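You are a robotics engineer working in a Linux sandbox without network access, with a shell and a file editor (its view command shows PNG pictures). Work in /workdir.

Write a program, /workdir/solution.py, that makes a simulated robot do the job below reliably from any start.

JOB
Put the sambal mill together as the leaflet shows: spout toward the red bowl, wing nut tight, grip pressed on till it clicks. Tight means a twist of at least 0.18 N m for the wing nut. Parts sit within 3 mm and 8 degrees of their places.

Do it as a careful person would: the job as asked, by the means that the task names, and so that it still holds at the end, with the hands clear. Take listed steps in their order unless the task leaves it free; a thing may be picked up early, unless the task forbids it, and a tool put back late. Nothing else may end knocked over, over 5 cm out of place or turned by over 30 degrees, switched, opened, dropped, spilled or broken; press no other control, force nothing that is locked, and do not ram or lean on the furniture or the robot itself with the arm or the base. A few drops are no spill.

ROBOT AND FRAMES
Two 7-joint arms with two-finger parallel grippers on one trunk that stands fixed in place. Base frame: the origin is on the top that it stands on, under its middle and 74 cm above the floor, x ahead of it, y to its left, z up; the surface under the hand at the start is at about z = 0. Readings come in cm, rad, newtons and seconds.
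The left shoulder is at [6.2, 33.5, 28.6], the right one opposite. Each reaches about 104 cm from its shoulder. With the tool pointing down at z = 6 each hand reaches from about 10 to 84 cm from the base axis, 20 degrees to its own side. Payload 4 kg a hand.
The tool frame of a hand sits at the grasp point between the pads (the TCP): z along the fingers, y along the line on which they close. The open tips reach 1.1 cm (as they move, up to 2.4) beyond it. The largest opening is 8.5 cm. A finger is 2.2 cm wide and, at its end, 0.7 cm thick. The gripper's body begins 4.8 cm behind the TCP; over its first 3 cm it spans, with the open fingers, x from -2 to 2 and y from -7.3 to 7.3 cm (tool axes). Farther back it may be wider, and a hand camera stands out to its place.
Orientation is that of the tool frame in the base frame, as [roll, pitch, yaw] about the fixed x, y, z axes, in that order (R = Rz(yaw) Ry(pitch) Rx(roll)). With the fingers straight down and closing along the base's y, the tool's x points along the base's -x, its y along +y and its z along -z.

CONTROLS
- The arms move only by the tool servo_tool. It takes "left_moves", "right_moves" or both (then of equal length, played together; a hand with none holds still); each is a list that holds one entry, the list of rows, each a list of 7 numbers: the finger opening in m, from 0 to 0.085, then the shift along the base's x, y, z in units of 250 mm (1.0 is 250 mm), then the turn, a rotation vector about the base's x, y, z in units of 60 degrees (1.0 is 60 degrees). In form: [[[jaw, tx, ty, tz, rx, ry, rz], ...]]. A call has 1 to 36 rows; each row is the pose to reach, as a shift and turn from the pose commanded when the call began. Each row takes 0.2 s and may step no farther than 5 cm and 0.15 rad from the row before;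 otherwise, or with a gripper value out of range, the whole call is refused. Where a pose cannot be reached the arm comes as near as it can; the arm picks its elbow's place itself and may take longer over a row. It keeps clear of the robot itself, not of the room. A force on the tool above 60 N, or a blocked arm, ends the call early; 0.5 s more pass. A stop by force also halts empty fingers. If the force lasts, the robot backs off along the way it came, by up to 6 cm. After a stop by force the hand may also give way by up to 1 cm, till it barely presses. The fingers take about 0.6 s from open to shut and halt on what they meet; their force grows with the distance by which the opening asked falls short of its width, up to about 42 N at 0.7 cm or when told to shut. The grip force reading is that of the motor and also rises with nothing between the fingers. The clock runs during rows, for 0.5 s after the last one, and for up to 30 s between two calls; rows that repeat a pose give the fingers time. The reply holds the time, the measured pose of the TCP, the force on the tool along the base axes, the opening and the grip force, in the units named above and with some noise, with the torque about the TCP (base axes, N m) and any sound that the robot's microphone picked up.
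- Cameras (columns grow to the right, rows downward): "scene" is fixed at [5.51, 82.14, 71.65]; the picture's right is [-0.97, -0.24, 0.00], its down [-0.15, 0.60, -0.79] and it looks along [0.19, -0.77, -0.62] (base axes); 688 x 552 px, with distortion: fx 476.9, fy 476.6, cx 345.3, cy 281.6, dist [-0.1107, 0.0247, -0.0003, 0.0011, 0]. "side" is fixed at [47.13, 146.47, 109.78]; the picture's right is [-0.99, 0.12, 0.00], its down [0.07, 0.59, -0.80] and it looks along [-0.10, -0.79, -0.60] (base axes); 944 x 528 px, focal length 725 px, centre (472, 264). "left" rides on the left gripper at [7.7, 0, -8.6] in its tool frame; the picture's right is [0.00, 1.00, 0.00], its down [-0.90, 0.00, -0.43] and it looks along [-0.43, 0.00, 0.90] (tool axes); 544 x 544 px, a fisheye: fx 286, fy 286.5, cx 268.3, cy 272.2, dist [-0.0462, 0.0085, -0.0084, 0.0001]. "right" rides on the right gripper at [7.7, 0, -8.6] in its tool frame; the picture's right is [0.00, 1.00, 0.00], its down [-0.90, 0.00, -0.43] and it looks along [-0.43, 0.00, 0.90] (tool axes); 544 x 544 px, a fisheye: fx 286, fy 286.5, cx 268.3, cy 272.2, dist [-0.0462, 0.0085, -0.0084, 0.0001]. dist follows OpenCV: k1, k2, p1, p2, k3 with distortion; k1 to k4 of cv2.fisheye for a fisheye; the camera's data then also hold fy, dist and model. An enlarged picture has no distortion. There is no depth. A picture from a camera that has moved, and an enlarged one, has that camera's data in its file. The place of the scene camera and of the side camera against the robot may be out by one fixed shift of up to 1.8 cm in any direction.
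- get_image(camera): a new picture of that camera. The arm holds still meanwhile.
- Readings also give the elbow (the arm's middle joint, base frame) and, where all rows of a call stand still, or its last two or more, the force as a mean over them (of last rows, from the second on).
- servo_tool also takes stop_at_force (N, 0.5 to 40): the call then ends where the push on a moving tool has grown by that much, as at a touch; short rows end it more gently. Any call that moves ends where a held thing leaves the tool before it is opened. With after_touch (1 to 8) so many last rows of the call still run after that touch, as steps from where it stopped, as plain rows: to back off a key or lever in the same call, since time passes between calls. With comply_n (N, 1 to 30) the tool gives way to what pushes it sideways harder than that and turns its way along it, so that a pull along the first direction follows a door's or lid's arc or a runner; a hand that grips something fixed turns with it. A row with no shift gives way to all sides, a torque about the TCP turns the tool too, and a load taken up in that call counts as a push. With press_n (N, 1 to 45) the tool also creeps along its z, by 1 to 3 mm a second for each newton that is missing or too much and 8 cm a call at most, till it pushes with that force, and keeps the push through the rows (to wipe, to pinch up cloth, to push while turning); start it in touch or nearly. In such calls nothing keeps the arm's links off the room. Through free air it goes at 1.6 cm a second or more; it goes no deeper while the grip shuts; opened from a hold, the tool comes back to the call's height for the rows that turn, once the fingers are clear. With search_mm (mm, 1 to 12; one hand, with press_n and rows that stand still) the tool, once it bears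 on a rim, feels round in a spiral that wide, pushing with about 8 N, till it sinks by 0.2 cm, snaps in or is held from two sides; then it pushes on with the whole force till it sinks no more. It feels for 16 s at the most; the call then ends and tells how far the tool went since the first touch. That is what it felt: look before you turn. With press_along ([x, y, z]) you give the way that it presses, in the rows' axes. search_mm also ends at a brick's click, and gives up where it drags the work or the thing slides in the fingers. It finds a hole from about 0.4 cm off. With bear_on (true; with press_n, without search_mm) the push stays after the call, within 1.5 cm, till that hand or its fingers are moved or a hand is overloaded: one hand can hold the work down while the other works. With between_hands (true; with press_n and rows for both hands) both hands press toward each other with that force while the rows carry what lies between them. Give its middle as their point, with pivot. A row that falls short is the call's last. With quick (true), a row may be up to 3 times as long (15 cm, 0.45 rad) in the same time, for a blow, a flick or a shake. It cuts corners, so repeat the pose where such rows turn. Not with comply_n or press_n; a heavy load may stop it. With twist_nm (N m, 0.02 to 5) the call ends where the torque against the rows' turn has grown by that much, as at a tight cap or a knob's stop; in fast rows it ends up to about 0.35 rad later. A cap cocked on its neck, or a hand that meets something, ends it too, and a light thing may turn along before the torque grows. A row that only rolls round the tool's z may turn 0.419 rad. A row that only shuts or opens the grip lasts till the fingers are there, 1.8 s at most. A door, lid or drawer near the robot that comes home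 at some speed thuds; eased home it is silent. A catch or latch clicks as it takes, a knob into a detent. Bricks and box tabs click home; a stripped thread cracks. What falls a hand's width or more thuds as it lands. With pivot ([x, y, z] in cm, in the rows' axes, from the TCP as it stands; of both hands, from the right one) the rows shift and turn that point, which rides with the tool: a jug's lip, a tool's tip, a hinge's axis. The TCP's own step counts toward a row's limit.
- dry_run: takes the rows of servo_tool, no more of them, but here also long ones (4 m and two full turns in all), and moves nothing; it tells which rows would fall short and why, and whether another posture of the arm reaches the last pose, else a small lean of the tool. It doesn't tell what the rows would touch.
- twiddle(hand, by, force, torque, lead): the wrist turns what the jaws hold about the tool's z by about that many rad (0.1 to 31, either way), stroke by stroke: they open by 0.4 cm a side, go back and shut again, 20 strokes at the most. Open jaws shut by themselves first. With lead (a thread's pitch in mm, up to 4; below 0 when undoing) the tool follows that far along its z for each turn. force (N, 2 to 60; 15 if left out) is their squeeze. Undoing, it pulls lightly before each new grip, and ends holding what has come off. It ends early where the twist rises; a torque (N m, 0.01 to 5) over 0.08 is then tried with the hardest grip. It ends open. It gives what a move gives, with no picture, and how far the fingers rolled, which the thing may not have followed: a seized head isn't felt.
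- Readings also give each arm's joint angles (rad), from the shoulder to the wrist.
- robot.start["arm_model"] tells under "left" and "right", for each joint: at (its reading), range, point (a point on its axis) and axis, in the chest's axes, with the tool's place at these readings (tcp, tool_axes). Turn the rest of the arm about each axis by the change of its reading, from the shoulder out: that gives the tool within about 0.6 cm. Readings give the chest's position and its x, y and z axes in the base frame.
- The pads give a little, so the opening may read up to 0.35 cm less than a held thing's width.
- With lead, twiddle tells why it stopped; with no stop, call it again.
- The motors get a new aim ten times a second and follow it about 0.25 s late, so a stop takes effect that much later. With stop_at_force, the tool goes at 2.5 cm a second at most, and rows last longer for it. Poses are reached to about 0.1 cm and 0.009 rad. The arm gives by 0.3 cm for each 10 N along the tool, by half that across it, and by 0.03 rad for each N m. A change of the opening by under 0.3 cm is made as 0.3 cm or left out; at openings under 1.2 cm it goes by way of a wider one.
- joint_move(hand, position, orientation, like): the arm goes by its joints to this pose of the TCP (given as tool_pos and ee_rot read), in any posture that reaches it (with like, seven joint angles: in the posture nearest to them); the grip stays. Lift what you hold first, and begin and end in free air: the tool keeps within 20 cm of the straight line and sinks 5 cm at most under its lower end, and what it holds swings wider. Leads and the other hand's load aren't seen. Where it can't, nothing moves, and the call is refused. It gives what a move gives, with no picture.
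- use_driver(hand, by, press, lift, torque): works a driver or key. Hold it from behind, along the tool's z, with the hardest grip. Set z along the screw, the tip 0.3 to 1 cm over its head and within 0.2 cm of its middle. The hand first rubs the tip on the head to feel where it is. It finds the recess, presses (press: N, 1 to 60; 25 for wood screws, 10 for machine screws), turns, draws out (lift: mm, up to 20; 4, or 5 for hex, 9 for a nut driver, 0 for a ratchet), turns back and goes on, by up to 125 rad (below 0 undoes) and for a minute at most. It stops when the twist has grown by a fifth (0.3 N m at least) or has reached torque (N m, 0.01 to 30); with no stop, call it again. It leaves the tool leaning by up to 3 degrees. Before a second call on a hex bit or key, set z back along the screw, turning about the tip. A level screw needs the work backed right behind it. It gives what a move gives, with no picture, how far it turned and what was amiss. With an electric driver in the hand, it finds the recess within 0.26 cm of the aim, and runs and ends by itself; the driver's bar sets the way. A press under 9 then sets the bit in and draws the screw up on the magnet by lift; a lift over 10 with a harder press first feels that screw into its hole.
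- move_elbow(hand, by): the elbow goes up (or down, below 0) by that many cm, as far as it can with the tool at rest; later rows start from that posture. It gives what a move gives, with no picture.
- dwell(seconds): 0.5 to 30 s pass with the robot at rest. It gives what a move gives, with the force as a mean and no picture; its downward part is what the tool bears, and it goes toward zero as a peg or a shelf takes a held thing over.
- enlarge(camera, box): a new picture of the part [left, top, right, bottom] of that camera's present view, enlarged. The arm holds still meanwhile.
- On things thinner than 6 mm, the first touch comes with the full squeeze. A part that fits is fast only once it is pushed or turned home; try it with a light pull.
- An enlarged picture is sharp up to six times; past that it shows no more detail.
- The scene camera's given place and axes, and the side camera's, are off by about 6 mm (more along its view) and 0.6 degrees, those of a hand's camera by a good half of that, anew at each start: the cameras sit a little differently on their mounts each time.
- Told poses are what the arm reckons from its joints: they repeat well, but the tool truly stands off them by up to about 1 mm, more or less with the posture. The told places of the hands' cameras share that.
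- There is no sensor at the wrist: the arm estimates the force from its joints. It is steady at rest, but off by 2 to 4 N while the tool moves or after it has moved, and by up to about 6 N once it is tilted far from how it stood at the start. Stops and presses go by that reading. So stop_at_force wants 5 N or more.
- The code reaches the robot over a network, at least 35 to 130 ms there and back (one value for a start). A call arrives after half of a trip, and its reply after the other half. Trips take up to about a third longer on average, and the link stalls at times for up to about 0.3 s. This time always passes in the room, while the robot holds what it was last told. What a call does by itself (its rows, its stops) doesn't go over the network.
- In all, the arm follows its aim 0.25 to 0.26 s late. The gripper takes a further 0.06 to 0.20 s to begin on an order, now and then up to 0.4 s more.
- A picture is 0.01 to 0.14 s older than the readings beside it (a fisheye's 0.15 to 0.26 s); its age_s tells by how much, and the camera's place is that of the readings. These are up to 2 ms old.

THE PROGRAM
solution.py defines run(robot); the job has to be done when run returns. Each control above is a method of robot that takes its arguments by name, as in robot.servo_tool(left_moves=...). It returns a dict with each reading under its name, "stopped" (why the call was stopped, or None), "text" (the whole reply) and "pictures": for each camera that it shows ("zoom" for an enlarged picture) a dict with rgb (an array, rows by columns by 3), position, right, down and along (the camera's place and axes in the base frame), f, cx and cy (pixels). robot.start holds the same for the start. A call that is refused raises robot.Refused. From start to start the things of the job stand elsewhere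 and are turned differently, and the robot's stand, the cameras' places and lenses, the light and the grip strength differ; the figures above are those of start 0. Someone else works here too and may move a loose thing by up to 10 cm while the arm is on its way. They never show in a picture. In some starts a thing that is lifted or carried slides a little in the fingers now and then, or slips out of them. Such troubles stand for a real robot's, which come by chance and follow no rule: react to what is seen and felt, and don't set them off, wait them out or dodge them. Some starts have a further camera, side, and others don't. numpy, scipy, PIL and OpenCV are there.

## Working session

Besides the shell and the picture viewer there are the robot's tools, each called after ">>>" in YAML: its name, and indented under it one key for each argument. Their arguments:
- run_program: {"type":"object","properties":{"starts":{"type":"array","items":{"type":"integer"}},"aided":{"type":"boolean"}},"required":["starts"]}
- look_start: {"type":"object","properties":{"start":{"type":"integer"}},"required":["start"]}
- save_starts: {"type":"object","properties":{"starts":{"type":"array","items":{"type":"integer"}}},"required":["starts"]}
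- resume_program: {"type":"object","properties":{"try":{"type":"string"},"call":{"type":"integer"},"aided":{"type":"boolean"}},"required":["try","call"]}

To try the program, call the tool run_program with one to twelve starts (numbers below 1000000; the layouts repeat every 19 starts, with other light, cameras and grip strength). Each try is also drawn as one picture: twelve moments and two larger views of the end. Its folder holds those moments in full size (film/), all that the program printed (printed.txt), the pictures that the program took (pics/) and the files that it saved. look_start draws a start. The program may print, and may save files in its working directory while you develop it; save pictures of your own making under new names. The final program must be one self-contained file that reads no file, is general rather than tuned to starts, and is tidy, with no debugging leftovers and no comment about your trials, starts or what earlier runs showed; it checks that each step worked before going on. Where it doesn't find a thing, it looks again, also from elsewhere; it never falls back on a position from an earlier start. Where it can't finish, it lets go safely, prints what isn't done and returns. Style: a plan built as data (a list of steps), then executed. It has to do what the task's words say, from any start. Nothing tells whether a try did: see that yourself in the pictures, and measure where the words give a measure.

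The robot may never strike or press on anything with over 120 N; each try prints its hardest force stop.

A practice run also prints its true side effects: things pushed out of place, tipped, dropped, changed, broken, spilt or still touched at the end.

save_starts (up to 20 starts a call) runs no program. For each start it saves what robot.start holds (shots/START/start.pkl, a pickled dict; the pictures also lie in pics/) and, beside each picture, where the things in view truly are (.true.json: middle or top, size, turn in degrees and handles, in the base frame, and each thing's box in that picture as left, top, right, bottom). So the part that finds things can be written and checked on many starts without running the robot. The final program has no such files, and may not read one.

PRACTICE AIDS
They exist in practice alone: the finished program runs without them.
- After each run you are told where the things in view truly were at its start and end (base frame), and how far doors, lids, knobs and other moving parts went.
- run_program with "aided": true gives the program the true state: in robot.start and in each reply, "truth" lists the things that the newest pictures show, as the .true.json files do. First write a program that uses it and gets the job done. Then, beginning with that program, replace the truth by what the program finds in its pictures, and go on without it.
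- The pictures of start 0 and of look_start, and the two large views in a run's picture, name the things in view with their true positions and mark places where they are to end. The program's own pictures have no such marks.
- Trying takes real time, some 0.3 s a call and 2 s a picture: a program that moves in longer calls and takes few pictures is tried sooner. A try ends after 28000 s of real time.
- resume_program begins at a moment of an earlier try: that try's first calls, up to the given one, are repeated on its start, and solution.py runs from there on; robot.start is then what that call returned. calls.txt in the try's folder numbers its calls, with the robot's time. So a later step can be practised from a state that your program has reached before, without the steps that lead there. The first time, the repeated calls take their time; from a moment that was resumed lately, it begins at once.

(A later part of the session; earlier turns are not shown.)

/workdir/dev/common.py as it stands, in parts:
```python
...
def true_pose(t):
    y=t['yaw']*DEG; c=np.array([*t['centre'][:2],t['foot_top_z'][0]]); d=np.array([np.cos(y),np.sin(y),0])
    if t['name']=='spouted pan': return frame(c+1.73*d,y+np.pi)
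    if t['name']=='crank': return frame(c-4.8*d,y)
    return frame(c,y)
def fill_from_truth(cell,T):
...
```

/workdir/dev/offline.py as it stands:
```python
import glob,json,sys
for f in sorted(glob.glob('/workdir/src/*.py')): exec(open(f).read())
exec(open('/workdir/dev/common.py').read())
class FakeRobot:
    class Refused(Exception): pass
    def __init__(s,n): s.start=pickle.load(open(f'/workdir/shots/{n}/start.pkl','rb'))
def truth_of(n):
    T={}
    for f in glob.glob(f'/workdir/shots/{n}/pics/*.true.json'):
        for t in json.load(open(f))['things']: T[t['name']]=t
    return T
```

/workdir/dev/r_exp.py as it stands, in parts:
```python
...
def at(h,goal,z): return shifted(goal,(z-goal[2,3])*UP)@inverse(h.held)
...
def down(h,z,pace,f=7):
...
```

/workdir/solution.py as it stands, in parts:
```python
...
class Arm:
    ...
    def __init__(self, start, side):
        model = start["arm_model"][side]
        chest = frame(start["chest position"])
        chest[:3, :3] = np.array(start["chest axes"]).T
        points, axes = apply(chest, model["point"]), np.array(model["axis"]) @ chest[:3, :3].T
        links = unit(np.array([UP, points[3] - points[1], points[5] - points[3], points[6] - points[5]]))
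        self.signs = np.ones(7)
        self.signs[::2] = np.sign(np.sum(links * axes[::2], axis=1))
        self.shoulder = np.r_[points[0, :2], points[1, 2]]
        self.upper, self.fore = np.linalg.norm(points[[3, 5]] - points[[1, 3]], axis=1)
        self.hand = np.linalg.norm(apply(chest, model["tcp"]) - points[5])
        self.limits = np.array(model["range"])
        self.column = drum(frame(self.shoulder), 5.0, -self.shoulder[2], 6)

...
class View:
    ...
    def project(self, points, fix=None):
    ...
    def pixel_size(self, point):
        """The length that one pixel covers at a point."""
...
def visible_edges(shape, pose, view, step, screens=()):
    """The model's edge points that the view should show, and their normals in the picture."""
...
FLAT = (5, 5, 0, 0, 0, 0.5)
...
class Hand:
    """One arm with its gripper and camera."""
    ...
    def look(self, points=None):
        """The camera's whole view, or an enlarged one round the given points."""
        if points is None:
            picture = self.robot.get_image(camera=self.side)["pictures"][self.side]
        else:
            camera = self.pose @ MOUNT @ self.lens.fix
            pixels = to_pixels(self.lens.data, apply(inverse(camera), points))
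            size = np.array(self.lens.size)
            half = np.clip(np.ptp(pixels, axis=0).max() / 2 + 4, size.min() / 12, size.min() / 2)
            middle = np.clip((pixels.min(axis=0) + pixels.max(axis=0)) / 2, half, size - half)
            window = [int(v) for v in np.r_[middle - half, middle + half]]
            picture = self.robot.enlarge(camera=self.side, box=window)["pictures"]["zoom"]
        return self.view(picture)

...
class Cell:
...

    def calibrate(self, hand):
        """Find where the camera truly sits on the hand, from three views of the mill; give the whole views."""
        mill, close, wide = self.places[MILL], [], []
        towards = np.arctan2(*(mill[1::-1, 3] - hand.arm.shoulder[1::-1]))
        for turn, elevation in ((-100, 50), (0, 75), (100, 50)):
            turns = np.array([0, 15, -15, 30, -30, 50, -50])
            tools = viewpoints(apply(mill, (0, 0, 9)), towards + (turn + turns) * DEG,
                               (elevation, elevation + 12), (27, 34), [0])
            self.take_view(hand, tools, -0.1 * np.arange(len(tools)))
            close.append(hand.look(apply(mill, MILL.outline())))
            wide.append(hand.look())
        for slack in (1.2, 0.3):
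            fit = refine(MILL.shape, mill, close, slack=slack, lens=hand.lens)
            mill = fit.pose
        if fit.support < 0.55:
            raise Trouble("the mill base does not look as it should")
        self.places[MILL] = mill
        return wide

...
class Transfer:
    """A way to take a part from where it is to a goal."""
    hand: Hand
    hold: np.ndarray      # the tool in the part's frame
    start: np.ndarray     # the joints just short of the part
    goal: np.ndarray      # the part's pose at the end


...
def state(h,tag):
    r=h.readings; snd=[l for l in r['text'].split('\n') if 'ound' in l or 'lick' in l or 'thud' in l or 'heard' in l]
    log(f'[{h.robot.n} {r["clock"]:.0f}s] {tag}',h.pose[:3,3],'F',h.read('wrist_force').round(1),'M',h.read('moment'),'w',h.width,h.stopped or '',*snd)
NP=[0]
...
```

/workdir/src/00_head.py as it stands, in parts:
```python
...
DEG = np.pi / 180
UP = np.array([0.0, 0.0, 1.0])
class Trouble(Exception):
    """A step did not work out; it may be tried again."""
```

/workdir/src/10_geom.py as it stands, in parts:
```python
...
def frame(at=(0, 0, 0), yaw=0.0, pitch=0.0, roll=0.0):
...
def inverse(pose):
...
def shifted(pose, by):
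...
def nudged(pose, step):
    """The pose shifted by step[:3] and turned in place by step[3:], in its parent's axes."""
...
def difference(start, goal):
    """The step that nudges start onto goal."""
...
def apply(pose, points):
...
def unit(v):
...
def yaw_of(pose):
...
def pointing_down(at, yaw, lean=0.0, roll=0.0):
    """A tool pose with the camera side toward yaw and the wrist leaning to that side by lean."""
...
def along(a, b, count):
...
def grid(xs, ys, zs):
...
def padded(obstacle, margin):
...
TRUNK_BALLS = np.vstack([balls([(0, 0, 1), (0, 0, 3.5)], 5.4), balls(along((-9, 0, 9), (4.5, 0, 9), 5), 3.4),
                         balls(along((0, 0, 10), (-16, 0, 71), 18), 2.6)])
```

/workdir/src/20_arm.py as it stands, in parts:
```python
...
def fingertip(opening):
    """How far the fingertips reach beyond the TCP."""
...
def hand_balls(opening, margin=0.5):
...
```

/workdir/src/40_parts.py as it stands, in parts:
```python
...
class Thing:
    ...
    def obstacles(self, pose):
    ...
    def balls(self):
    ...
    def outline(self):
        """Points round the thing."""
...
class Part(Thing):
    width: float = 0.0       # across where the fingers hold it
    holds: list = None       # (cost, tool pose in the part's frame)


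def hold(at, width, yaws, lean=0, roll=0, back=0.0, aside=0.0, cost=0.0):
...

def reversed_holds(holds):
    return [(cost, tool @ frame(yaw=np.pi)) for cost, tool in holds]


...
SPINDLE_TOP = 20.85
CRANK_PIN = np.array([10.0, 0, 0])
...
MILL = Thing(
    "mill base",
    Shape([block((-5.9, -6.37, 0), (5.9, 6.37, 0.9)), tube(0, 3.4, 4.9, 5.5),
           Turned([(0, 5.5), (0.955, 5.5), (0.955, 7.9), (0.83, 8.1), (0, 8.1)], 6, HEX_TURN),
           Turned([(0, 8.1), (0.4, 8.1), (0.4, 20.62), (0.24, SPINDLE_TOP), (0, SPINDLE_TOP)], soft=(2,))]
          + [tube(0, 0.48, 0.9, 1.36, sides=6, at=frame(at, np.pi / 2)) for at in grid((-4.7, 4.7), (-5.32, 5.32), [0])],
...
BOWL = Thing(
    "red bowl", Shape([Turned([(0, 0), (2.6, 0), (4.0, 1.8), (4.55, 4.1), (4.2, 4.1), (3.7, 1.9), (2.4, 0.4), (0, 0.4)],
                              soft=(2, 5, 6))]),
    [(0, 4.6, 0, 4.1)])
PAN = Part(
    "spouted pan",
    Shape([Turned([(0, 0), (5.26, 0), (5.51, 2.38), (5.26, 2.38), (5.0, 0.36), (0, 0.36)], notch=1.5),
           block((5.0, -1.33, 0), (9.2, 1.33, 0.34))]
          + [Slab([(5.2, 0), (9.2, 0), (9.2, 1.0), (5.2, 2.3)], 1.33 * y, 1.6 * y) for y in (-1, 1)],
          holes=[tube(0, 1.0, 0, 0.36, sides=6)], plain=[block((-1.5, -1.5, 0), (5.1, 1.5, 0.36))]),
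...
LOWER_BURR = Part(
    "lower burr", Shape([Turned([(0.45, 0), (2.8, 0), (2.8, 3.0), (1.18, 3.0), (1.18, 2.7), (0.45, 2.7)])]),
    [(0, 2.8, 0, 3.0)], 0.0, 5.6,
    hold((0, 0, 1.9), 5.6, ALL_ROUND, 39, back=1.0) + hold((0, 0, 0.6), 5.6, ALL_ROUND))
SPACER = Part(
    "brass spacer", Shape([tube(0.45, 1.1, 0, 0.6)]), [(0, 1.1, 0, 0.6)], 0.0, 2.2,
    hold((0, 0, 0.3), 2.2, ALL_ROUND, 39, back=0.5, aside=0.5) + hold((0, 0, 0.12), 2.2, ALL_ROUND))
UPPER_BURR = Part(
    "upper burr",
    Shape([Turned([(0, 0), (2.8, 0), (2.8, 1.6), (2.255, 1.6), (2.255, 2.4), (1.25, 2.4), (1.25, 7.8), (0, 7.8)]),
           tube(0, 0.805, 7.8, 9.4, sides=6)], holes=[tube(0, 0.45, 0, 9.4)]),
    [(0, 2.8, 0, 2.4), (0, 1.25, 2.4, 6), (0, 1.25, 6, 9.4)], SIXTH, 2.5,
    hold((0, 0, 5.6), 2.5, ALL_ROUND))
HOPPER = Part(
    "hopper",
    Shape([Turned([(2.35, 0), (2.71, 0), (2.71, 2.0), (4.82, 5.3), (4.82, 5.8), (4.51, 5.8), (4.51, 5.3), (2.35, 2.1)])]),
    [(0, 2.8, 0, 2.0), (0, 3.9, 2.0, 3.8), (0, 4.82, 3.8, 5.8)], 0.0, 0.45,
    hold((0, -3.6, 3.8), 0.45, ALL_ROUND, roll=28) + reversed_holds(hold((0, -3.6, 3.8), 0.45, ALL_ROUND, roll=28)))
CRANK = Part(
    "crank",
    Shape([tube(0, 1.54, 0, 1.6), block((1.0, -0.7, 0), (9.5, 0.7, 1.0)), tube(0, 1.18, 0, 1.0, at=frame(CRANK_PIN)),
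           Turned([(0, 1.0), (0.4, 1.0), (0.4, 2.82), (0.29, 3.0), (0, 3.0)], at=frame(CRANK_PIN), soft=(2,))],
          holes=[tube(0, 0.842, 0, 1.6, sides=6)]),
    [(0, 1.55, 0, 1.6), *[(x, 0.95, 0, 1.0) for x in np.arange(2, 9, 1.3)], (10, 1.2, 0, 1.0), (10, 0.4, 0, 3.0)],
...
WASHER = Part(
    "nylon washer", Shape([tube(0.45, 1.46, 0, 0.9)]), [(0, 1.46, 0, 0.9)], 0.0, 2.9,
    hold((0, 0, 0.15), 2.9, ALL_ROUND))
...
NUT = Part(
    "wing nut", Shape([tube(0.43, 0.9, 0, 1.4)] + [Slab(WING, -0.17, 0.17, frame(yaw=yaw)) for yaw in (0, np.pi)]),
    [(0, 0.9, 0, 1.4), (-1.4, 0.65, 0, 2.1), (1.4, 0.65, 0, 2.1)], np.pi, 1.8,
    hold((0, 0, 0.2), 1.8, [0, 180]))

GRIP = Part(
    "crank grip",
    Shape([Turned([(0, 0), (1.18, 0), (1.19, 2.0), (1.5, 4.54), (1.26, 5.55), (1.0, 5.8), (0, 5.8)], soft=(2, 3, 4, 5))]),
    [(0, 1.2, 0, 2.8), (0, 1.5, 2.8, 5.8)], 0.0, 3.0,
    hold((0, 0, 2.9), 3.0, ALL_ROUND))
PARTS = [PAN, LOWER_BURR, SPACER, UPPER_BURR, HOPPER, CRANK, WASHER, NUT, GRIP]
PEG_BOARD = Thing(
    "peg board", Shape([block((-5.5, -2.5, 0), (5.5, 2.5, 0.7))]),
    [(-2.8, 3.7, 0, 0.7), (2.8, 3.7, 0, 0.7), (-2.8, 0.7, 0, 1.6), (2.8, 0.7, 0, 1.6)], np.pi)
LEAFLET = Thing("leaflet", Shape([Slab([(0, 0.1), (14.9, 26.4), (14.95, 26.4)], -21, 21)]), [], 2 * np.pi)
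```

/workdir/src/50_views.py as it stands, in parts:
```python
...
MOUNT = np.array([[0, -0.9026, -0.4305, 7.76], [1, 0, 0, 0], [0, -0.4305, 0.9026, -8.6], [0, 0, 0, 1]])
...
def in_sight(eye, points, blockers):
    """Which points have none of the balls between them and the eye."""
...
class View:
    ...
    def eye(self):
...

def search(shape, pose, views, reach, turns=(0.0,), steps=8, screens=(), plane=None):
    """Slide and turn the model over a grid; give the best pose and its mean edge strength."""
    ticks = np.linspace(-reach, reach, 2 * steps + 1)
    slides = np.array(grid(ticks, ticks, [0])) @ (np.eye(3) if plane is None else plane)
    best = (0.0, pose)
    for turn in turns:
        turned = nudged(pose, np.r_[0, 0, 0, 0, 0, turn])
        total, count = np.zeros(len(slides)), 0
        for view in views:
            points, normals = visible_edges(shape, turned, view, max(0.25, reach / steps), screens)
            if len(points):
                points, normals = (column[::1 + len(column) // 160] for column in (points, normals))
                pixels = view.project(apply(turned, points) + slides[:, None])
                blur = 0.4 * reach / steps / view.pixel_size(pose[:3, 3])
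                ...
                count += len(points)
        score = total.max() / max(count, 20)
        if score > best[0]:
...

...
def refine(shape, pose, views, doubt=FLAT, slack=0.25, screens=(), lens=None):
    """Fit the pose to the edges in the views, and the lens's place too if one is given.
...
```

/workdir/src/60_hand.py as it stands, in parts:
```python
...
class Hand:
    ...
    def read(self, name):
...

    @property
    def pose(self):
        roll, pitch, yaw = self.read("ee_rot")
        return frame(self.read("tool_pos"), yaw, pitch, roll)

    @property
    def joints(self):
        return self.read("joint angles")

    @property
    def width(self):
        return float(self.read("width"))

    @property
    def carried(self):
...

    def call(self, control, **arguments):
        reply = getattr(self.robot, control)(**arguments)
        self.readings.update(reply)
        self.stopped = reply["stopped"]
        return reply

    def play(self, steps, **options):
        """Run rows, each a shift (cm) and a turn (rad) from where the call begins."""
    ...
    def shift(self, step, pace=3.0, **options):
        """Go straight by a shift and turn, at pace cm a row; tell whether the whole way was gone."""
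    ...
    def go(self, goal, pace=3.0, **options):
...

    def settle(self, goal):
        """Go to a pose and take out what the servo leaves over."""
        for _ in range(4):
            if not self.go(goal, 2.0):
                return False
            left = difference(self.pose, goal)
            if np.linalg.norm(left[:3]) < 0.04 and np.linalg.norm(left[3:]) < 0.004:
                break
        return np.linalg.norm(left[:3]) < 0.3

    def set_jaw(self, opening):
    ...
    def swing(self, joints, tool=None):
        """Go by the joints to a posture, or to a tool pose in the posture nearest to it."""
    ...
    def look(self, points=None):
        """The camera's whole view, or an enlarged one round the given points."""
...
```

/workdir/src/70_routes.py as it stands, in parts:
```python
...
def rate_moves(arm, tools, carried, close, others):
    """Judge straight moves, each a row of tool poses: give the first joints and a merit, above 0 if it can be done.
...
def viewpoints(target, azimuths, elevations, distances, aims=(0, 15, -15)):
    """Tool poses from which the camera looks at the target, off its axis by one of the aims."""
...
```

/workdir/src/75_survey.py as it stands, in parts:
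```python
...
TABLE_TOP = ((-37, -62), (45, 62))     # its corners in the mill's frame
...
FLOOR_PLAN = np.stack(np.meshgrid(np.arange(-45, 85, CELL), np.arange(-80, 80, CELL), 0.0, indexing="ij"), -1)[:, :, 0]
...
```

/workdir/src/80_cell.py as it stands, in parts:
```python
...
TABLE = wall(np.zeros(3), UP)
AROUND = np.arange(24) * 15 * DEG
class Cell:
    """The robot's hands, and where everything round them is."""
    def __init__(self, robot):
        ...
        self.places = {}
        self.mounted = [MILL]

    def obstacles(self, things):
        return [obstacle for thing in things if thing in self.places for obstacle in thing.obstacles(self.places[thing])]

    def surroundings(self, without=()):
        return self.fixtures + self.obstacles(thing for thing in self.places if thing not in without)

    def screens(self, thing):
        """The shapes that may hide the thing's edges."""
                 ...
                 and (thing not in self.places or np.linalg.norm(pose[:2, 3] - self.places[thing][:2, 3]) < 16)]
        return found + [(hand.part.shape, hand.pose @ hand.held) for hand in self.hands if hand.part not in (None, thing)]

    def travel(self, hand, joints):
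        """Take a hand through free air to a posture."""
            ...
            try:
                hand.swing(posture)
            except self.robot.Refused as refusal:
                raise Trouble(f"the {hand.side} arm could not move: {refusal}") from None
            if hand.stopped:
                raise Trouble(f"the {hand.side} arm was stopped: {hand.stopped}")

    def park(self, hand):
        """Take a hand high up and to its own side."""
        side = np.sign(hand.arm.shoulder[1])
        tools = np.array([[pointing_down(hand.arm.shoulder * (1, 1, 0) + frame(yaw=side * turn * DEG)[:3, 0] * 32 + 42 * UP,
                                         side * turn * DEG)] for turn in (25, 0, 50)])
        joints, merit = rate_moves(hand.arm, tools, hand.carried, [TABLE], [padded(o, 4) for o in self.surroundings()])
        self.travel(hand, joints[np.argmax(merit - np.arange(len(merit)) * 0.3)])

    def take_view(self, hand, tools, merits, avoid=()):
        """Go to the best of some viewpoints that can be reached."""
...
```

View /workdir/start0/pics/000_scene.png

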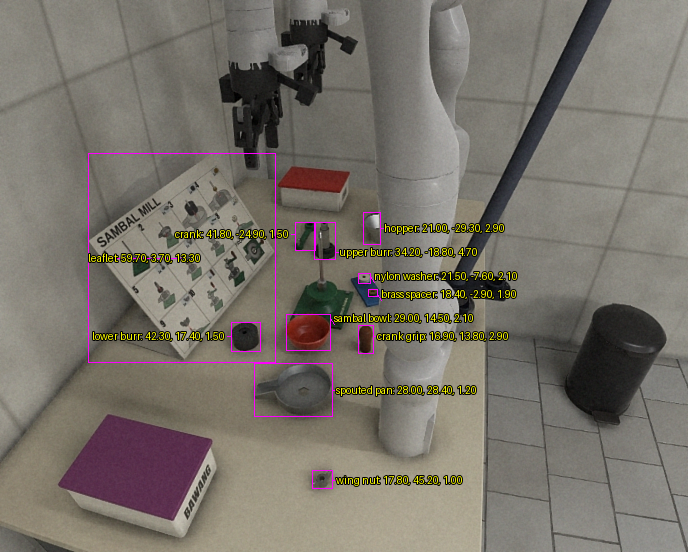

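```bash
cd /workdir && python - <<'EOF'
import re
def sub(path, old, new):
    s=open(path).read(); assert s.count(old)==1,(path,old,s.count(old)); open(path,'w').write(s.replace(old,new))
# settle: two goes at most
sub('src/60_hand.py','''        for _ in range(4):
            if not self.go(goal, 2.0):
                return False
            left = difference(self.pose, goal)
            if np.linalg.norm(left[:3]) < 0.04 and np.linalg.norm(left[3:]) < 0.004:
                break
        return np.linalg.norm(left[:3]) < 0.3
''','''        for _ in range(2):
            arrived = self.go(goal, pace, **options)
            left = difference(self.pose, goal)
            if not arrived or np.linalg.norm(left[:3] * (1, 1, 0.5)) < 0.07 and np.linalg.norm(left[3:]) < 0.007:
                break
        if not arrived or np.linalg.norm(left[:3]) > 0.35:
            raise Trouble(f"the {self.side} hand did not get to its place: {self.stopped or 'it fell short'}")
''')
sub('src/60_hand.py','def settle(self, goal):','def settle(self, goal, pace=2.0, **options):')
sub('src/60_hand.py','''    def call(self, control, **arguments):
        reply = getattr(self.robot, control)(**arguments)
        self.readings.update(reply)
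        self.stopped = reply["stopped"]
        return reply
''','''    @property
    def load(self):
        """The pose of the held part."""
        return self.pose @ self.held

    def call(self, control, **arguments):
        try:
            reply = getattr(self.robot, control)(**arguments)
        except self.robot.Refused as refusal:
            raise Trouble(f"the {self.side} arm refused: {refusal}") from None
        self.readings.update(reply)
        self.stopped = reply["stopped"]
        return reply
''')
sub('src/80_cell.py','''            try:
                hand.swing(posture)
            except self.robot.Refused as refusal:
                raise Trouble(f"the {hand.side} arm could not move: {refusal}") from None
''','''            hand.swing(posture)
''')
sub('src/80_cell.py','''        tools = np.array([[pointing_down(hand.arm.shoulder * (1, 1, 0) + frame(yaw=side * turn * DEG)[:3, 0] * 32 + 42 * UP,
                                         side * turn * DEG)] for turn in (25, 0, 50)])
        joints, merit = rate_moves(hand.arm, tools, hand.carried, [TABLE], [padded(o, 4) for o in self.surroundings()])
        self.travel(hand, joints[np.argmax(merit - np.arange(len(merit)) * 0.3)])
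''','''        tools = np.array([[frame(hand.arm.shoulder, side * turn * DEG) @ pointing_down((out, 0, 14), 0)]
                          for turn in (25, 0, 50, 75, -15, 100) for out in (32, 24)])
        joints, merit = rate_moves(hand.arm, tools, hand.carried, [TABLE], [padded(o, 4) for o in self.surroundings()])
        if not merit.any():
            raise Trouble(f"the {hand.side} arm has no room to wait in")
        self.travel(hand, joints[np.argmax((merit > 0) * (merit + 3 - np.arange(len(merit)) * 0.15))])
''')
sub('src/80_cell.py','hand.pose @ hand.held) for hand','hand.load) for hand')
sub('src/50_views.py','''def search(shape, pose, views, reach, turns=(0.0,), steps=8, screens=(), plane=None):
    """Slide and turn the model over a grid; give the best pose and its mean edge strength."""
    ticks = np.linspace(-reach, reach, 2 * steps + 1)
    slides = np.array(grid(ticks, ticks, [0])) @ (np.eye(3) if plane is None else plane)
    best = (0.0, pose)
    for turn in turns:
        turned = nudged(pose, np.r_[0, 0, 0, 0, 0, turn])
''','''def search(shape, pose, views, reach, turns=(0.0,), steps=8, screens=(), plane=np.eye(3)):
    """Slide and turn the model in a plane (two axes and its normal); give the best pose and its mean edge strength."""
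    ticks = np.linspace(-reach, reach, 2 * steps + 1)
    slides = np.array(grid(ticks, ticks, [0])) @ plane
    best = (0.0, pose)
    for turn in turns:
        turned = nudged(pose, np.r_[0, 0, 0, turn * plane[2]])
''')
EOF
cat > src/85_moves.py <<'EOF'
# ---------------------------------------------------------------- picking parts up and putting them down

BACK_OFF = 9.0
SPARE, LOOSE = 1.5, 0.8       # how much wider than the part the jaws open, to take it and to leave it
TOUCH = 7.0                   # the force that counts as meeting something


@dataclass
class Transfer:
    """A way to take a part from where it is to a goal."""
    hand: Hand
    hold: np.ndarray      # the tool in the part's frame
    start: np.ndarray     # the joints just short of the part


def backed(tools, distance):
    return tools @ frame((0, 0, -distance))


def rate_puts(cell, hand, part, tools, rise, onto, swing=0.0):
    """Judge coming down from rise above on each of the tool poses, turning by swing there, and backing off."""
    goals, hold = tools
    tools = goals @ hold
    path = [shifted(tools, rise * UP), shifted(tools, rise / 2 * UP), tools, backed(tools, BACK_OFF)]
    path += [goals @ frame(yaw=turn) @ hold for turn in np.linspace(0, swing, 1 + int(np.ceil(abs(swing) / 0.7)))[1:]]
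    return rate_moves(hand.arm, np.stack(path, 1), hand_balls(part.width + LOOSE), [TABLE] + cell.obstacles(onto),
                      cell.surroundings([part] + onto) + [hand.other.arm.column])


def plan_transfer(cell, part, holds, goals, rise, onto, swing=0.0):
    """The best hand and hold to take the part to one of the goals, or None."""
    place, carried = cell.places[part], hand_balls(part.width + SPARE)
    costs, holds = (np.array(column) for column in zip(*holds))
    tools = place @ holds
    picks = np.stack([backed(tools, BACK_OFF), backed(tools, BACK_OFF / 2), tools, shifted(tools, BACK_OFF * UP)], 1)
    under = [thing for thing in cell.places if thing is PEG_BOARD and part in (SPACER, WASHER)
             or thing in cell.mounted and np.linalg.norm(place[:2, 3] - cell.places[MILL][:2, 3]) < 1]
    best = (0.0, None)
    for hand in cell.hands:
        starts, merit = rate_moves(hand.arm, picks, carried, [TABLE] + cell.obstacles(under),
                                   cell.surroundings([part] + under) + [hand.other.arm.column])
        merit = (merit > 0) * (merit + 3 - costs)
        for k in np.argsort(-merit):
            if merit[k] <= 0 or merit[k] + 3 <= best[0] + 0.15:
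                break
            end = rate_puts(cell, hand, part, (goals, holds[k]), rise, onto, swing)[1].max()
            if end > 0 and merit[k] + end > best[0]:
                best = (merit[k] + end, Transfer(hand, holds[k], starts[k]))
    return best[1]


def sight(cell, hand, part):
    """Measure where a loose part stands, and make sure that it is still there."""
    place, screens = cell.places[part], cell.screens(part)
    view = hand.look(np.vstack([apply(shifted(place, by), part.outline()) for by in ((1, 1, 0), (-1, -1, 0))]))
    fit = refine(part.shape, place, [view], (1, 1, 0, 0, 0, 0.2 * bool(part.period)), 0.6, screens)
    if fit.support < 0.5:
        cell.lose(part)
        raise Trouble(f"the {part.name} is no longer where it was")
    cell.places[part] = fit.pose


def pick_up(cell, part, transfer):
    hand = transfer.hand
    cell.park(hand.other)
    hand.set_jaw(part.width + SPARE)
    cell.travel(hand, transfer.start)
    hand.call("dwell", seconds=0.5)
    for back in (5.5, 2.5, 0.0):
        sight(cell, hand, part)
        hand.settle(backed(cell.places[part] @ transfer.hold, back), 0.4, stop_at_force=TOUCH + 2)
    sight(cell, hand, part)
    hand.set_jaw(part.width - 1.0)
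    hand.part, hand.held = part, inverse(hand.pose) @ cell.places.pop(part)
    check_grip(hand)
    for rise, pace in ((2.0, 0.5), (BACK_OFF - 2.0, 2.0)):
        if not hand.shift(rise * UP, pace):
            raise Trouble(f"the {part.name} did not come up: {hand.stopped}")
    return hand


def gripping(hand):
    return hand.part is not None and max(hand.part.width - 0.5, 0.08) < hand.width < hand.part.width + 0.4


def check_grip(hand):
    if not gripping(hand):
        raise Trouble(f"the {hand.part.name} is not properly in the fingers")


def lower(hand, height, pace=0.2):
    """Lower the held part to a height or until it meets something; give the height that it has then."""
    hand.shift((height - hand.load[2, 3]) * UP, pace, stop_at_force=TOUCH)
    check_grip(hand)
    return hand.load[2, 3]


def let_go(cell, hand, place):
    """Open the fingers and back away from the part, which stays at place."""
    part, hand.part = hand.part, None
    cell.places[part] = place
    hand.set_jaw(part.width + LOOSE)
    hand.go(backed(hand.pose, BACK_OFF), 1.5)


def hover(cell, hand, goals, rise, onto, swing=0.0):
    """Carry the held part to rise above the best of the goals; give that goal."""
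    joints, merit = rate_puts(cell, hand, hand.part, (goals, inverse(hand.held)), rise, onto, swing)
    if not merit.any():
        raise Trouble(f"the {hand.part.name} cannot be put there as it is held")
    cell.travel(hand, joints[merit.argmax()])
    check_grip(hand)
    return goals[merit.argmax()]


def free_spots(cell, part, near):
    """Upright poses for the part on clear and easily reached places of the table, the nearest first."""
    spots = FLOOR_PLAN[::8, ::8].reshape(-1, 3)
    reach = np.array([np.linalg.norm(spots[:, :2] - hand.arm.shoulder[:2], axis=1) for hand in cell.hands])
    x, y, _ = apply(inverse(cell.places[MILL]), spots).T
    spots = spots[(reach.min(axis=0) > 14) & np.any((reach > 31) & (reach < 58), axis=0)
                  & (x > TABLE_TOP[0][0] + 12) & (np.abs(y) < TABLE_TOP[1][1] - 12)]
    room = np.min([obstacle(spots + z * UP) for obstacle in cell.surroundings([part]) for z in (1, 8)], axis=0)
    room = room - np.linalg.norm(part.outline()[:, :2], axis=1).max()
    order = np.argsort(np.linalg.norm(spots - near, axis=1) - 8 * np.minimum(room, 8))
    return np.array([frame(spots[k], yaw) for k in order[:6] if room[k] > 2 for yaw in AROUND[::2]]).reshape(-1, 4, 4)


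def set_down(cell, hand, goals=None):
    """Put the held part on a clear place of the table."""
    if goals is None:
        goals = free_spots(cell, hand.part, hand.load[:3, 3])
    goal = hover(cell, hand, goals, 5.0, [])
    lower(hand, 1.5, 0.5)
    if lower(hand, -0.15, 0.15) > 1.0:
        raise Trouble(f"the {hand.part.name} met something above the table")
    let_go(cell, hand, goal)


def take(cell, part, goals, rise, swing=0.0):
    """Get the part into a hand so that it can be put at one of the goals, by way of the table if need be."""
    for hand in cell.hands:
        if hand.part is part:
            return hand
    for _ in range(3):
        cell.find(part)
        transfer = plan_transfer(cell, part, part.holds, goals, rise, cell.mounted, swing)
        if transfer:
            return pick_up(cell, part, transfer)
        spots = free_spots(cell, part, cell.places[part][:3, 3])
        transfer = plan_transfer(cell, part, part.holds + part.spare_holds, spots, 5.0, [])
        if not transfer:
            break
        set_down(cell, pick_up(cell, part, transfer), spots)
    raise Trouble(f"neither hand can get at the {part.name}")


EOF
cat > src/90_steps.py <<'EOF'
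# ---------------------------------------------------------------- putting parts on the mill

HOVER = 3.0


@dataclass
class Seat:
    """Where a part belongs: on a post, at a place in the post's frame."""
    part: Part
    post: Thing
    place: np.ndarray
    top: float               # the height in the post's frame at which the part first meets it
    twist: float = 0.0       # how far it may have to be turned either way until it drops home
    drop: float = 0.0        # how far above its place the fingers have to leave it


def post_watcher(cell, hand, goal, top):
    """Bring the other hand's camera to where it sees the held part and the post from the side."""
    mouth = np.r_[goal[:2, 3], top]
    focus = np.vstack([apply(hand.load, hand.part.outline()), along(mouth - 1.2 * UP, mouth, 16)])
    tools = viewpoints(mouth + UP, AROUND, (20, 35), (28, 38, 50))
    eyes = (tools @ MOUNT)[:, :3, 3]
    blockers = np.vstack([hand.arm.balls(hand.joints, hand.width), TRUNK_BALLS])
    seen = np.array([in_sight(eye, focus, blockers).mean() for eye in eyes])
    across = np.cross(*(unit((eye - mouth) * (1, 1, 0)) for eye in (eyes, (hand.pose @ MOUNT)[:3, 3])))
    merits = 5 * seen * np.linalg.norm(across, axis=1) - np.linalg.norm(eyes - mouth, axis=1) / 25
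    seated = hand.arm.joints(goal @ inverse(hand.held))
    cell.take_view(hand.other, tools, merits, hand.arm.obstacles(seated))


def measure(cell, hand, post, mouth, slid=0.0):
    """Measure with both cameras how the part sits in the fingers, against the post in the same pictures."""
    part, guess = hand.part, hand.load
    focus = np.vstack([apply(guess, part.outline()), mouth + 1.5 * np.vstack([np.eye(3), -np.eye(3)])])
    views = [one.look(focus) for one in (hand, hand.other)]
    screens = [(thing.shape, cell.places[thing]) for thing in cell.mounted]
    if slid:
        guess = search(part.shape, guess, views, slid, np.arange(-12, 13, 4) * DEG, 8, screens, hand.pose[:3, [0, 2, 1]].T)[0]
    for view in views:
        hiding = [screen for screen in screens if screen[0] is not post.shape] + [(part.shape, guess)]
        fit = refine(post.shape, cell.places[post], [view], (0.12, 0.12, 0.12, 0, 0, 0), 0.3, hiding)
        view.told = shifted(view.told, cell.places[post][:3, 3] - fit.pose[:3, 3])
    fit = refine(part.shape, guess, views, (0.3, 0.3, 0.3, 0.04, 0.04, 0.06 * bool(part.period)), 0.4, screens)
    if fit.support < 0.45:
        raise Trouble(f"the {part.name} is not to be seen where the fingers should hold it")
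    hand.held = inverse(hand.pose) @ fit.pose


def line_up(cell, hand, post, goal, height):
    """Bring the held part over its post, just above a height."""
    mouth = np.r_[goal[:2, 3], height]
    for gap in (0.8, 0.35):
        hand.settle(shifted(goal, (height + gap - goal[2, 3]) * UP) @ inverse(hand.held), 0.5, stop_at_force=TOUCH + 2)
        if gap > 0.5:
            measure(cell, hand, post, mouth)


def present(cell, seat, swing=0.0):
    """Fetch the part and hold it just above its post; give the hand and the part's goal."""
    part, post = seat.part, cell.places[seat.post]
    goals = np.array([post @ seat.place @ frame(yaw=turn) for turn in part.turns()])
    top = post[2, 3] + seat.top
    rise = top + HOVER - goals[0, 2, 3]
    reach = shifted(goals, seat.drop * UP)
    hand = take(cell, part, reach, rise, swing)
    goal = shifted(hover(cell, hand, reach, rise - seat.drop, cell.mounted, swing), -seat.drop * UP)
    post_watcher(cell, hand, goal, top)
    measure(cell, hand, seat.post, np.r_[goal[:2, 3], top], slid=1.2)
    line_up(cell, hand, seat.post, goal, top)
    return hand, goal


def press_rows(hand, steps, force):
    """Run rows that shift and turn the held part while it is pressed down."""
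    pivot = [float(v) for v in hand.load[:3, 3] - hand.pose[:3, 3]]
    hand.play(steps, pivot=pivot, press_n=force, press_along=[0, 0, -1])
    check_grip(hand)


def wiggle(hand, twist):
    """Press the caught part lightly and work it round; tell whether it sank."""
    caught = hand.load[2, 3]
    circle = np.array([(np.sin(a), np.cos(a), 0, 0, 0, 0) for a in np.arange(8) * np.pi / 4])
    moves = [np.vstack([radius * circle, np.zeros(6)]) for radius in (0.09, 0.18)]
    for turn in twist:
        moves.append(np.linspace(0, 1, 6)[1:, None] * (0, 0, 0, 0, 0, turn))
    for steps in moves:
        press_rows(hand, steps, 5.0)
        if hand.load[2, 3] < caught - 0.35:
            return True
    return False


def slide_on(cell, seat):
    """Slide a part down the spindle to its seat."""
    hand, goal = present(cell, seat, seat.twist)
    for _ in range(6):
        height = lower(hand, goal[2, 3] + (seat.drop or -0.2))
        if height < goal[2, 3] + seat.drop + 0.2:
            break
        keyed = height < SPINDLE_TOP - 2.5
        turns = [10 * DEG] * 7 if seat.twist else [3 * DEG, -6 * DEG, 3 * DEG]
        if not wiggle(hand, turns if keyed else []):
            hand.shift(0.6 * UP, 0.3)
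            measure(cell, hand, seat.post, hand.load[:3, 3])
            hand.settle(shifted(hand.pose, (goal - hand.load)[:3, 3] * (1, 1, 0)))
    else:
        raise Trouble(f"the {seat.part.name} does not go down to its seat")
    leave(cell, hand, seat, frame(goal[:3, 3], yaw_of(hand.load)))


def leave(cell, hand, seat, goal):
    """Let go of the part, and check that it sits where it should."""
    part = seat.part
    let_go(cell, hand, goal)
    views = [one.look(apply(goal, part.outline() * 1.2)) for one in (hand, hand.other)]
    fit = refine(part.shape, goal, views, (0.3, 0.3, 0.5, 0.03, 0.03, 0.1 * bool(part.period)), 0.6, cell.screens(part))
    cell.places[part] = frame(goal[:3, 3], yaw_of(fit.pose))
    cell.mounted.append(part)


EOF
cat > src/95_plan.py <<'EOF'
# ---------------------------------------------------------------- the job

@dataclass
class Step:
    what: str
    action: object
    seat: Seat = None


PLAN = [
    Step("pan on the boss, spout toward the bowl", slide_on, Seat(PAN, MILL, frame(5.5 * UP, 90 * DEG), SPINDLE_TOP)),
    Step("lower burr on the boss", slide_on, Seat(LOWER_BURR, MILL, frame(5.86 * UP), SPINDLE_TOP, twist=70 * DEG)),
    Step("brass spacer in the lower burr", slide_on, Seat(SPACER, MILL, frame(8.56 * UP), SPINDLE_TOP, drop=0.8)),
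    Step("upper burr on the spacer", slide_on, Seat(UPPER_BURR, MILL, frame(9.16 * UP, 90 * DEG), SPINDLE_TOP)),
    Step("hopper on the upper burr", slide_on, Seat(HOPPER, MILL, frame(10.76 * UP), SPINDLE_TOP)),
    Step("crank on the upper burr's hexagon", slide_on, Seat(CRANK, MILL, frame(16.96 * UP, -90 * DEG), SPINDLE_TOP)),
    Step("nylon washer on the crank", slide_on, Seat(WASHER, MILL, frame(18.56 * UP), SPINDLE_TOP)),
]
TRIES = 4


def recover(cell):
    """Get both hands into free air after a step went wrong."""
    for hand in cell.hands:
        if hand.part and not gripping(hand):
            cell.lose(hand.part, hand.load)
            hand.part = None
        if hand.part:
            hand.shift(max(SPINDLE_TOP + HOVER - hand.load[2, 3], 0) * UP, 0.5, stop_at_force=15)
        else:
            hand.set_jaw(max(hand.jaw, hand.width + LOOSE))
            if hand.pose[2, 3] < 12:
                hand.go(backed(hand.pose, BACK_OFF), 1.5)


def run(robot):
    cell = Cell(robot)
    for number, step in enumerate(PLAN):
        for _ in range(TRIES):
            try:
                step.action(cell, step.seat)
                break
            except Trouble as trouble:
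                print(f"{step.what}: {trouble}")
                recover(cell)
        else:
            print("Not done:", "; ".join(left.what for left in PLAN[number:]))
            return
    for hand in cell.hands:
        cell.park(hand)
    print("The mill is assembled.")
EOF
python - <<'EOF'
def sub(path, old, new):
    s=open(path).read(); assert s.count(old)==1,(path,old,s.count(old)); open(path,'w').write(s.replace(old,new))
sub('/workdir/src/40_parts.py','''    holds: list = None       # (cost, tool pose in the part's frame)
''','''    holds: list = None       # (cost, tool pose in the part's frame)
    spare_holds: list = field(default_factory=list)     # good only for moving it to a better place
''')
sub('/workdir/src/40_parts.py','''    hold((0, 0, 0.2), 1.8, [0, 180]))
''','''    hold((0, 0, 0.2), 1.8, [0, 180]), leaning((0, 0, 0.15), 1.8, [0, 180]))
''')
sub('/workdir/src/40_parts.py','''def reversed_holds(''','''def leaning(at, width, yaws, leans=(18, -18, 32, -32, 46, 58)):
    """Holds that lean either way, with the lower corner of the fingertips beside the point at."""
    return [one for lean in leans
            for one in hold(np.add(at, (0.55 * np.sign(lean), 0, 0)), width, yaws, lean, aside=-1.1 * np.sign(lean),
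                            cost=0.3 + abs(lean) / 50)]


def reversed_holds(''')
sub('/workdir/src/80_cell.py','''        self.mounted = [MILL]
''','''        self.mounted = [MILL]
        self.last_seen = {}

    def lose(self, part, place=None):
        self.last_seen[part] = self.places.pop(part, place)

    def find(self, part):
        pass
''')
EOF
cat > /tmp/t.py <<'EOF'
exec(open('/workdir/dev/offline.py').read())
for lean in (18,-18,46):
    t=leaning((0,0,.15),1.8,[0],[lean])[0][1]; print(lean, apply(t,np.array([(x,0,fingertip(1.8)) for x in (-1.1,1.1)])))
EOF
python /tmp/t.py
```

```text
18 [[ 0.55  0.    0.15]
 [ 2.64  0.   -0.53]]
-18 [[-2.64  0.   -0.53]
 [-0.55  0.    0.15]]
46 [[ 0.55  0.    0.15]
 [ 2.08  0.   -1.43]]
```

```bash
cd /workdir && python - <<'EOF'
def sub(path, old, new):
    s=open(path).read(); assert s.count(old)==1,(path,old,s.count(old)); open(path,'w').write(s.replace(old,new))
sub('src/40_parts.py','''def leaning(at, width, yaws, leans=(18, -18, 32, -32, 46, 58)):
    """Holds that lean either way, with the lower corner of the fingertips beside the point at."""
    return [one for lean in leans
            for one in hold(np.add(at, (0.55 * np.sign(lean), 0, 0)), width, yaws, lean, aside=-1.1 * np.sign(lean),
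                            cost=0.3 + abs(lean) / 50)]
''','''def leaning(at, width, yaws, leans=(18, -18, 32, -32, -46, -58)):
    """Holds that lean either way, with the lower corner of the fingertips beside the point at."""
    return [one for lean in leans
            for one in hold(np.add(at, (0.25 / np.tan(lean * DEG), 0, 0)), width, yaws, lean, aside=1.1 * np.sign(lean),
                            cost=0.3 + abs(lean) / 50)]
''')
EOF
cat > dev/hook.py <<'EOF'
# ---- dev hook: logging, overlays, truth
import pickle, time, traceback, base64, zlib
LOG=open('log.txt','w'); DEV=dict(n=0,T={},pic=0,cell=None)
def log(*a): print(*a,file=LOG,flush=True)
def fmt(d): return f'{d[:3]} {(d[3:]/DEG).round(1)}'
_call=Hand.call
def call(h,control,**k):
    try: r=_call(h,control,**k)
    except Trouble as e: log('  REFUSED',e); raise
    DEV['n']+=1
    snd=[l.strip() for l in r['text'].split('\n') if 'heard' in l]
    opt={a:(np.round(b,1).tolist() if a!='hand' else '') for a,b in k.items() if a in('press_n','stop_at_force','twist_nm','search_mm')}
    if control!='dwell' or h.part:
        log(f'[{DEV["n"]} {r["clock"]:.0f}s] {h.side[0]} {control[:5]}',opt or '',h.pose[:3,3],('z=%.2f'%h.load[2,3]) if h.part else '','F',h.read('wrist_force').round(1),'Mz',h.read('moment')[2],'w',h.width,h.stopped or '',*snd)
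    if snd: print(f'[{DEV["n"]}]',*snd)
    return r
Hand.call=call
_view=Hand.view
def view(h,p): return _view(h,p)
class Spy:
    def __init__(s,r): s._r=r; s.start=r.start; s.Refused=r.Refused; DEV['T'].update({t['name']:t for t in r.start.get('truth') or []})
    def __getattr__(s,n):
        f=getattr(s._r,n)
        def g(**k):
            x=f(**k)
            if n in('get_image','enlarge'): DEV['n']+=1
            for t in x.get('truth') or []:
                o=DEV['T'].get(t['name']); c=DEV['cell']
                if o and c and np.linalg.norm(np.subtract(o['centre'],t['centre']))>0.5 and not any(h.part and h.part.name==t['name'] for h in c.hands): log('  TRUTH moved',t['name'],o['centre'],'->',t['centre'],t.get('yaw'))
                DEV['T'][t['name']]=t
            return x
        return g
def dump(tag,views,items):
    ims=[]
    for v in views[:3]:
        im=np.clip((v.rgb/255.)**.7*255,0,255).astype(np.uint8).copy()
        for k,(sh,pose) in enumerate(items):
            pts,_=visible_edges(sh,pose,v,max(0.05,9*v.pixel_size(pose[:3,3])),[(t,p) for t,p in items if t is not sh])
            if len(pts):
                for u in v.project(apply(pose,pts)): cv2.circle(im,(int(u[0]*16),int(u[1]*16)),18,((255,255,0),(0,255,255))[k>0],-1,cv2.LINE_AA,4)
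        ims.append(cv2.resize(im,(600,600),interpolation=cv2.INTER_AREA))
    cv2.imwrite(f'ov{DEV["n"]:03d}_{tag}.jpg',np.hstack(ims)[...,::-1],[1,80])
NAMES={id(t.shape):t.name for t in PARTS+[MILL,BOWL,PEG_BOARD,LEAFLET]}
_refine=refine
def refine(shape,pose,views,doubt=FLAT,slack=.25,screens=(),lens=None):
    import sys
    f=_refine(shape,pose,views,doubt,slack,screens,lens); who=sys._getframe(1).f_code.co_name; name=NAMES.get(id(shape),'?')
    if who in('sight','measure','leave','calibrate','inspect','confirm'):
        log(f'    fit {who} {name}',fmt(difference(pose,f.pose)),'sup %.2f'%f.support,'sd',f.spread[:3])
        if who!='calibrate' and doubt[3]+doubt[0]>.2: dump(who+'_'+name.split()[-1],views,[(shape,f.pose)]+[s for s in screens if who!='sight'][-3:])
    return f
def save_state(c,tag):
    st=dict(n=DEV['n'],places={t.name:p for t,p in c.places.items()},mounted=[t.name for t in c.mounted],fix=[h.lens.fix for h in c.hands],jaw=[h.jaw for h in c.hands],
      held=[(h.part.name if h.part else None,h.held) for h in c.hands],T=DEV['T'],start={k:(v if k!='pictures' else {s:{**p,'rgb':p['rgb'][:,:,:0]} for s,p in v.items() if s in('left','right')}) for k,v in c.robot.start.items() if k in('pictures','arm_model','chest position','chest axes')})
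    open(f'state_{tag}.txt','w').write(base64.b64encode(zlib.compress(pickle.dumps(st))).decode()); log('STATE',tag,DEV['n'])
def truth_find(c,part):
    if part not in c.places: c.hands[0].look(); c.hands[1].look(); c.places[part]=true_pose(DEV['T'][part.name])
def wrap_steps():
    for k,s in enumerate(PLAN):
        def act(c,seat,f=s.action,s=s,k=k):
            DEV['cell']=c; log('==',s.what,'cpu',round(time.process_time()))
            try: f(c,seat)
            except Trouble as e: log('  TROUBLE',e); raise
            if seat: log('  TRUTH',{a:b for a,b in DEV['T'].get(seat.part.name,{}).items() if a in('centre','foot_top_z','yaw')})
            save_state(c,k)
        s.action=act
EOF
cat > dev/h_aid.py <<'EOF'
def aided_setup(c,seat):
    fill_from_truth(c,DEV['T'])
    for h in c.hands: c.park(h.other); c.calibrate(h)
Cell.find=truth_find
PLAN.insert(0,Step('setup',aided_setup))
wrap_steps()
_run=run
def run(robot): _run(Spy(robot))
EOF
cat > dev/mk.sh <<'EOF'
#!/bin/bash
cd /workdir; cat src/*.py dev/common.py dev/hook.py "$@" > solution.py; python -c "import ast;ast.parse(open('solution.py').read())"
EOF
chmod +x dev/mk.sh; dev/mk.sh dev/h_aid.py
python - <<'EOF'
import re
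s=open('/workdir/dev/offline.py').read()
s=s[:s.index('def truth_of')]+'''def truth_of(n):
    T={}
    for f in glob.glob(f'/workdir/shots/{n}/pics/*.true.json'):
        for t in json.load(open(f))['things']: T[t['name']]=t
    T.update(pickle.load(open(f'/workdir/surv/{n%19}.pkl','rb'))['truth'])
    return T
'''
open('/workdir/dev/offline.py','w').write(s)
EOF
cat > dev/t_plan.py <<'EOF'
exec(open('/workdir/dev/offline.py').read())
for n in map(int,sys.argv[1:]):
    cell=Cell(FakeRobot(n)); T=truth_of(n)
    fill_from_truth(cell,T); mill=cell.places[MILL]; out=[]; t=time.time()
    seats=[s.seat for s in PLAN if s.seat]
    if len(seats)<9: seats+=[Seat(NUT,MILL,frame(19.46*UP),SPINDLE_TOP,twist=-np.pi),Seat(GRIP,CRANK,frame(CRANK_PIN+UP),3.0)]
    for s in seats:
        p=s.part; post=cell.places[s.post]
        goals=np.array([post@s.place@frame((0,0,s.drop),yaw=a) for a in p.turns() ] if p is not NUT else [post@s.place@frame(yaw=a) for a in AROUND])
        if p in cell.places:
            tr=plan_transfer(cell,p,p.holds,goals,post[2,3]+s.top+3-goals[0][2,3],list(cell.mounted),s.twist); tag=''
            if not tr:
                tag='STAGE '; tr=plan_transfer(cell,p,p.holds+p.spare_holds,free_spots(cell,p,cell.places[p][:3,3]),5.0,[])
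            out.append(f'{p.name.split()[0][:5]}:'+tag+(f'{tr.hand.side[0]}{np.arccos(-tr.hold[2,2])/DEG:.0f}' if tr else 'NONE'))
        else: out.append(p.name[:7]+':?')
        cell.places[p]=goals[0]; cell.mounted.append(p)
    print(n,*out,f'({time.time()-t:.0f}s)',flush=True)
EOF
(python dev/t_plan.py 0 1 2 3 4 5 6 7 8 9 > /tmp/a.txt 2>&1 &  python dev/t_plan.py 10 11 12 13 14 15 16 17 18 > /tmp/b.txt 2>&1; wait); cat /tmp/a.txt /tmp/b.txt
```

```text
0 spout:r5 lower:l39 brass:l39 upper:l0 hoppe:l28 crank:l0 nylon:l0 wing:STAGE l32 crank:r0 (3s)
1 spout:l5 lower:l39 brass:l39 upper:l0 hoppe:l28 crank:l0 nylon:l0 wing:STAGE l46 crank:l0 (3s)
2 spout:r5 lower:l39 brass:l39 upper:STAGE NONE hoppe:l28 crank:r0 nylon:l0 wing:r0 crank:STAGE NONE (6s)
3 spout:r10 lower:l39 brass:l39 upper:l0 hoppe:l28 crank:r0 nylon:l0 wing:r0 crank:STAGE NONE (6s)
Traceback (most recent call last):
  File "/workdir/dev/t_plan.py", line 13, in <module>
    tag='STAGE '; tr=plan_transfer(cell,p,p.holds+p.spare_holds,free_spots(cell,p,cell.places[p][:3,3]),5.0,[])
                     ~~~~~~~~~~~~~^^^^^^^^^^^^^^^^^^^^^^^^^^^^^^^^^^^^^^^^^^^^^^^^^^^^^^^^^^^^^^^^^^^^^^^^^^^^^
  File "<string>", line 46, in plan_transfer
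ValueError: zero-size array to reduction operation maximum which has no identity
10 spout:r10 lower:STAGE r0 brass:l39 upper:l0 hoppe:l28 crank:l0 nylon:l0 wing:STAGE r18 crank:r0 (13s)
/workdir/dev/t_plan.py:14: RuntimeWarning: invalid value encountered in arccos
  out.append(f'{p.name.split()[0][:5]}:'+tag+(f'{tr.hand.side[0]}{np.arccos(-tr.hold[2,2])/DEG:.0f}' if tr else 'NONE'))
11 spout:r10 lower:STAGE l0 brass:l39 upper:l0 hoppe:l28 crank:STAGE NONE nylon:lnan wing:r0 crank:STAGE NONE (11s)
12 spout:r5 lower:l39 brass:l39 upper:l0 hoppe:l28 crank:STAGE NONE nylon:l0 wing:STAGE l32 crank:STAGE NONE (7s)
13 spout:r10 lower:r39 brass:l39 upper:l0 hoppe:l28 crank:l0 nylon:l0 wing:STAGE l18 crank:rnan (8s)
14 spout:r10 lower:r39 brass:l39 upper:r0 hoppe:l28 crank:l0 nylon:l0 wing:l0 crank:l0 (9s)
15 spout:STAGE NONE lower:r39 brass:l39 upper:l0 hoppe:l28 crank:STAGE NONE nylon:l0 wing:STAGE NONE crank:STAGE NONE (8s)
16 spout:r10 lower:l39 brass:l39 upper:l0 hoppe:l28 crank:STAGE NONE nylon:l0 wing:STAGE r32 crank:rnan (14s)
Traceback (most recent call last):
  File "/workdir/dev/t_plan.py", line 13, in <module>
    tag='STAGE '; tr=plan_transfer(cell,p,p.holds+p.spare_holds,free_spots(cell,p,cell.places[p][:3,3]),5.0,[])
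                     ~~~~~~~~~~~~~^^^^^^^^^^^^^^^^^^^^^^^^^^^^^^^^^^^^^^^^^^^^^^^^^^^^^^^^^^^^^^^^^^^^^^^^^^^^^
  File "<string>", line 46, in plan_transfer
ValueError: zero-size array to reduction operation maximum which has no identity
```

>>> run_program:
  starts: [0]
  aided: true

```text
start 0: the program ran to its end; ended at 121 s after 94 calls; force stops 0; side effects: none; picture: runs/012_start0/film.png
truly, at the start (base frame, cm): spouted pan middle [28.0, 28.4, 1.2], turned -167.0 degrees; lower burr middle [42.3, 17.4, 1.5], turned 106.0 degrees; brass spacer middle [18.4, -2.9, 1.9], turned -57.0 degrees; upper burr middle [34.2, -18.8, 4.7], turned 162.0 degrees; hopper middle [21.0, -29.3, 2.9], turned -156.0 degrees; crank middle [41.8, -24.9, 1.5], turned 89.0 degrees; nylon washer middle [21.5, -7.6, 2.1], turned -57.0 degrees; wing nut middle [17.8, 45.2, 1.0], turned -128.0 degrees; crank grip middle [16.9, 13.8, 2.9], turned 19.0 degrees; sambal bowl middle [29.0, 14.5, 2.1], turned 180.0 degrees; leaflet middle [59.7, 3.7, 13.3], turned -97.0 degrees
truly, at the end (base frame, cm): spouted pan middle [28.0, 28.4, 1.2], turned -167.0 degrees; lower burr middle [42.3, 17.4, 1.5], turned 106.0 degrees; brass spacer middle [18.4, -2.9, 1.9], turned -57.0 degrees; upper burr middle [34.2, -18.8, 4.7], turned 162.0 degrees; hopper middle [21.0, -29.3, 2.9], turned -156.0 degrees; crank middle [41.8, -24.9, 1.5], turned 89.0 degrees; nylon washer middle [21.5, -7.6, 2.1], turned -57.0 degrees; wing nut middle [17.8, 45.2, 1.0], turned -128.0 degrees; crank grip middle [16.9, 13.8, 2.9], turned 19.0 degrees; sambal bowl middle [29.0, 14.5, 2.1], turned 180.0 degrees; peg board middle [19.9, -5.2, 1.0], turned -57.0 degrees; sealed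 shallot tub middle [45.0, 53.0, 4.0], turned -90.0 degrees
pan on the boss, spout toward the bowl: the spouted pan is not properly in the fingers
pan on the boss, spout toward the bowl: the spouted pan is not properly in the fingers
pan on the boss, spout toward the bowl: the spouted pan is not properly in the fingers
pan on the boss, spout toward the bowl: the spouted pan is not properly in the fingers
Not done: pan on the boss, spout toward the bowl; lower burr on the boss; brass spacer in the lower burr; upper burr on the spacer; hopper on the upper burr; crank on the upper burr's hexagon; nylon washer on the crank
```

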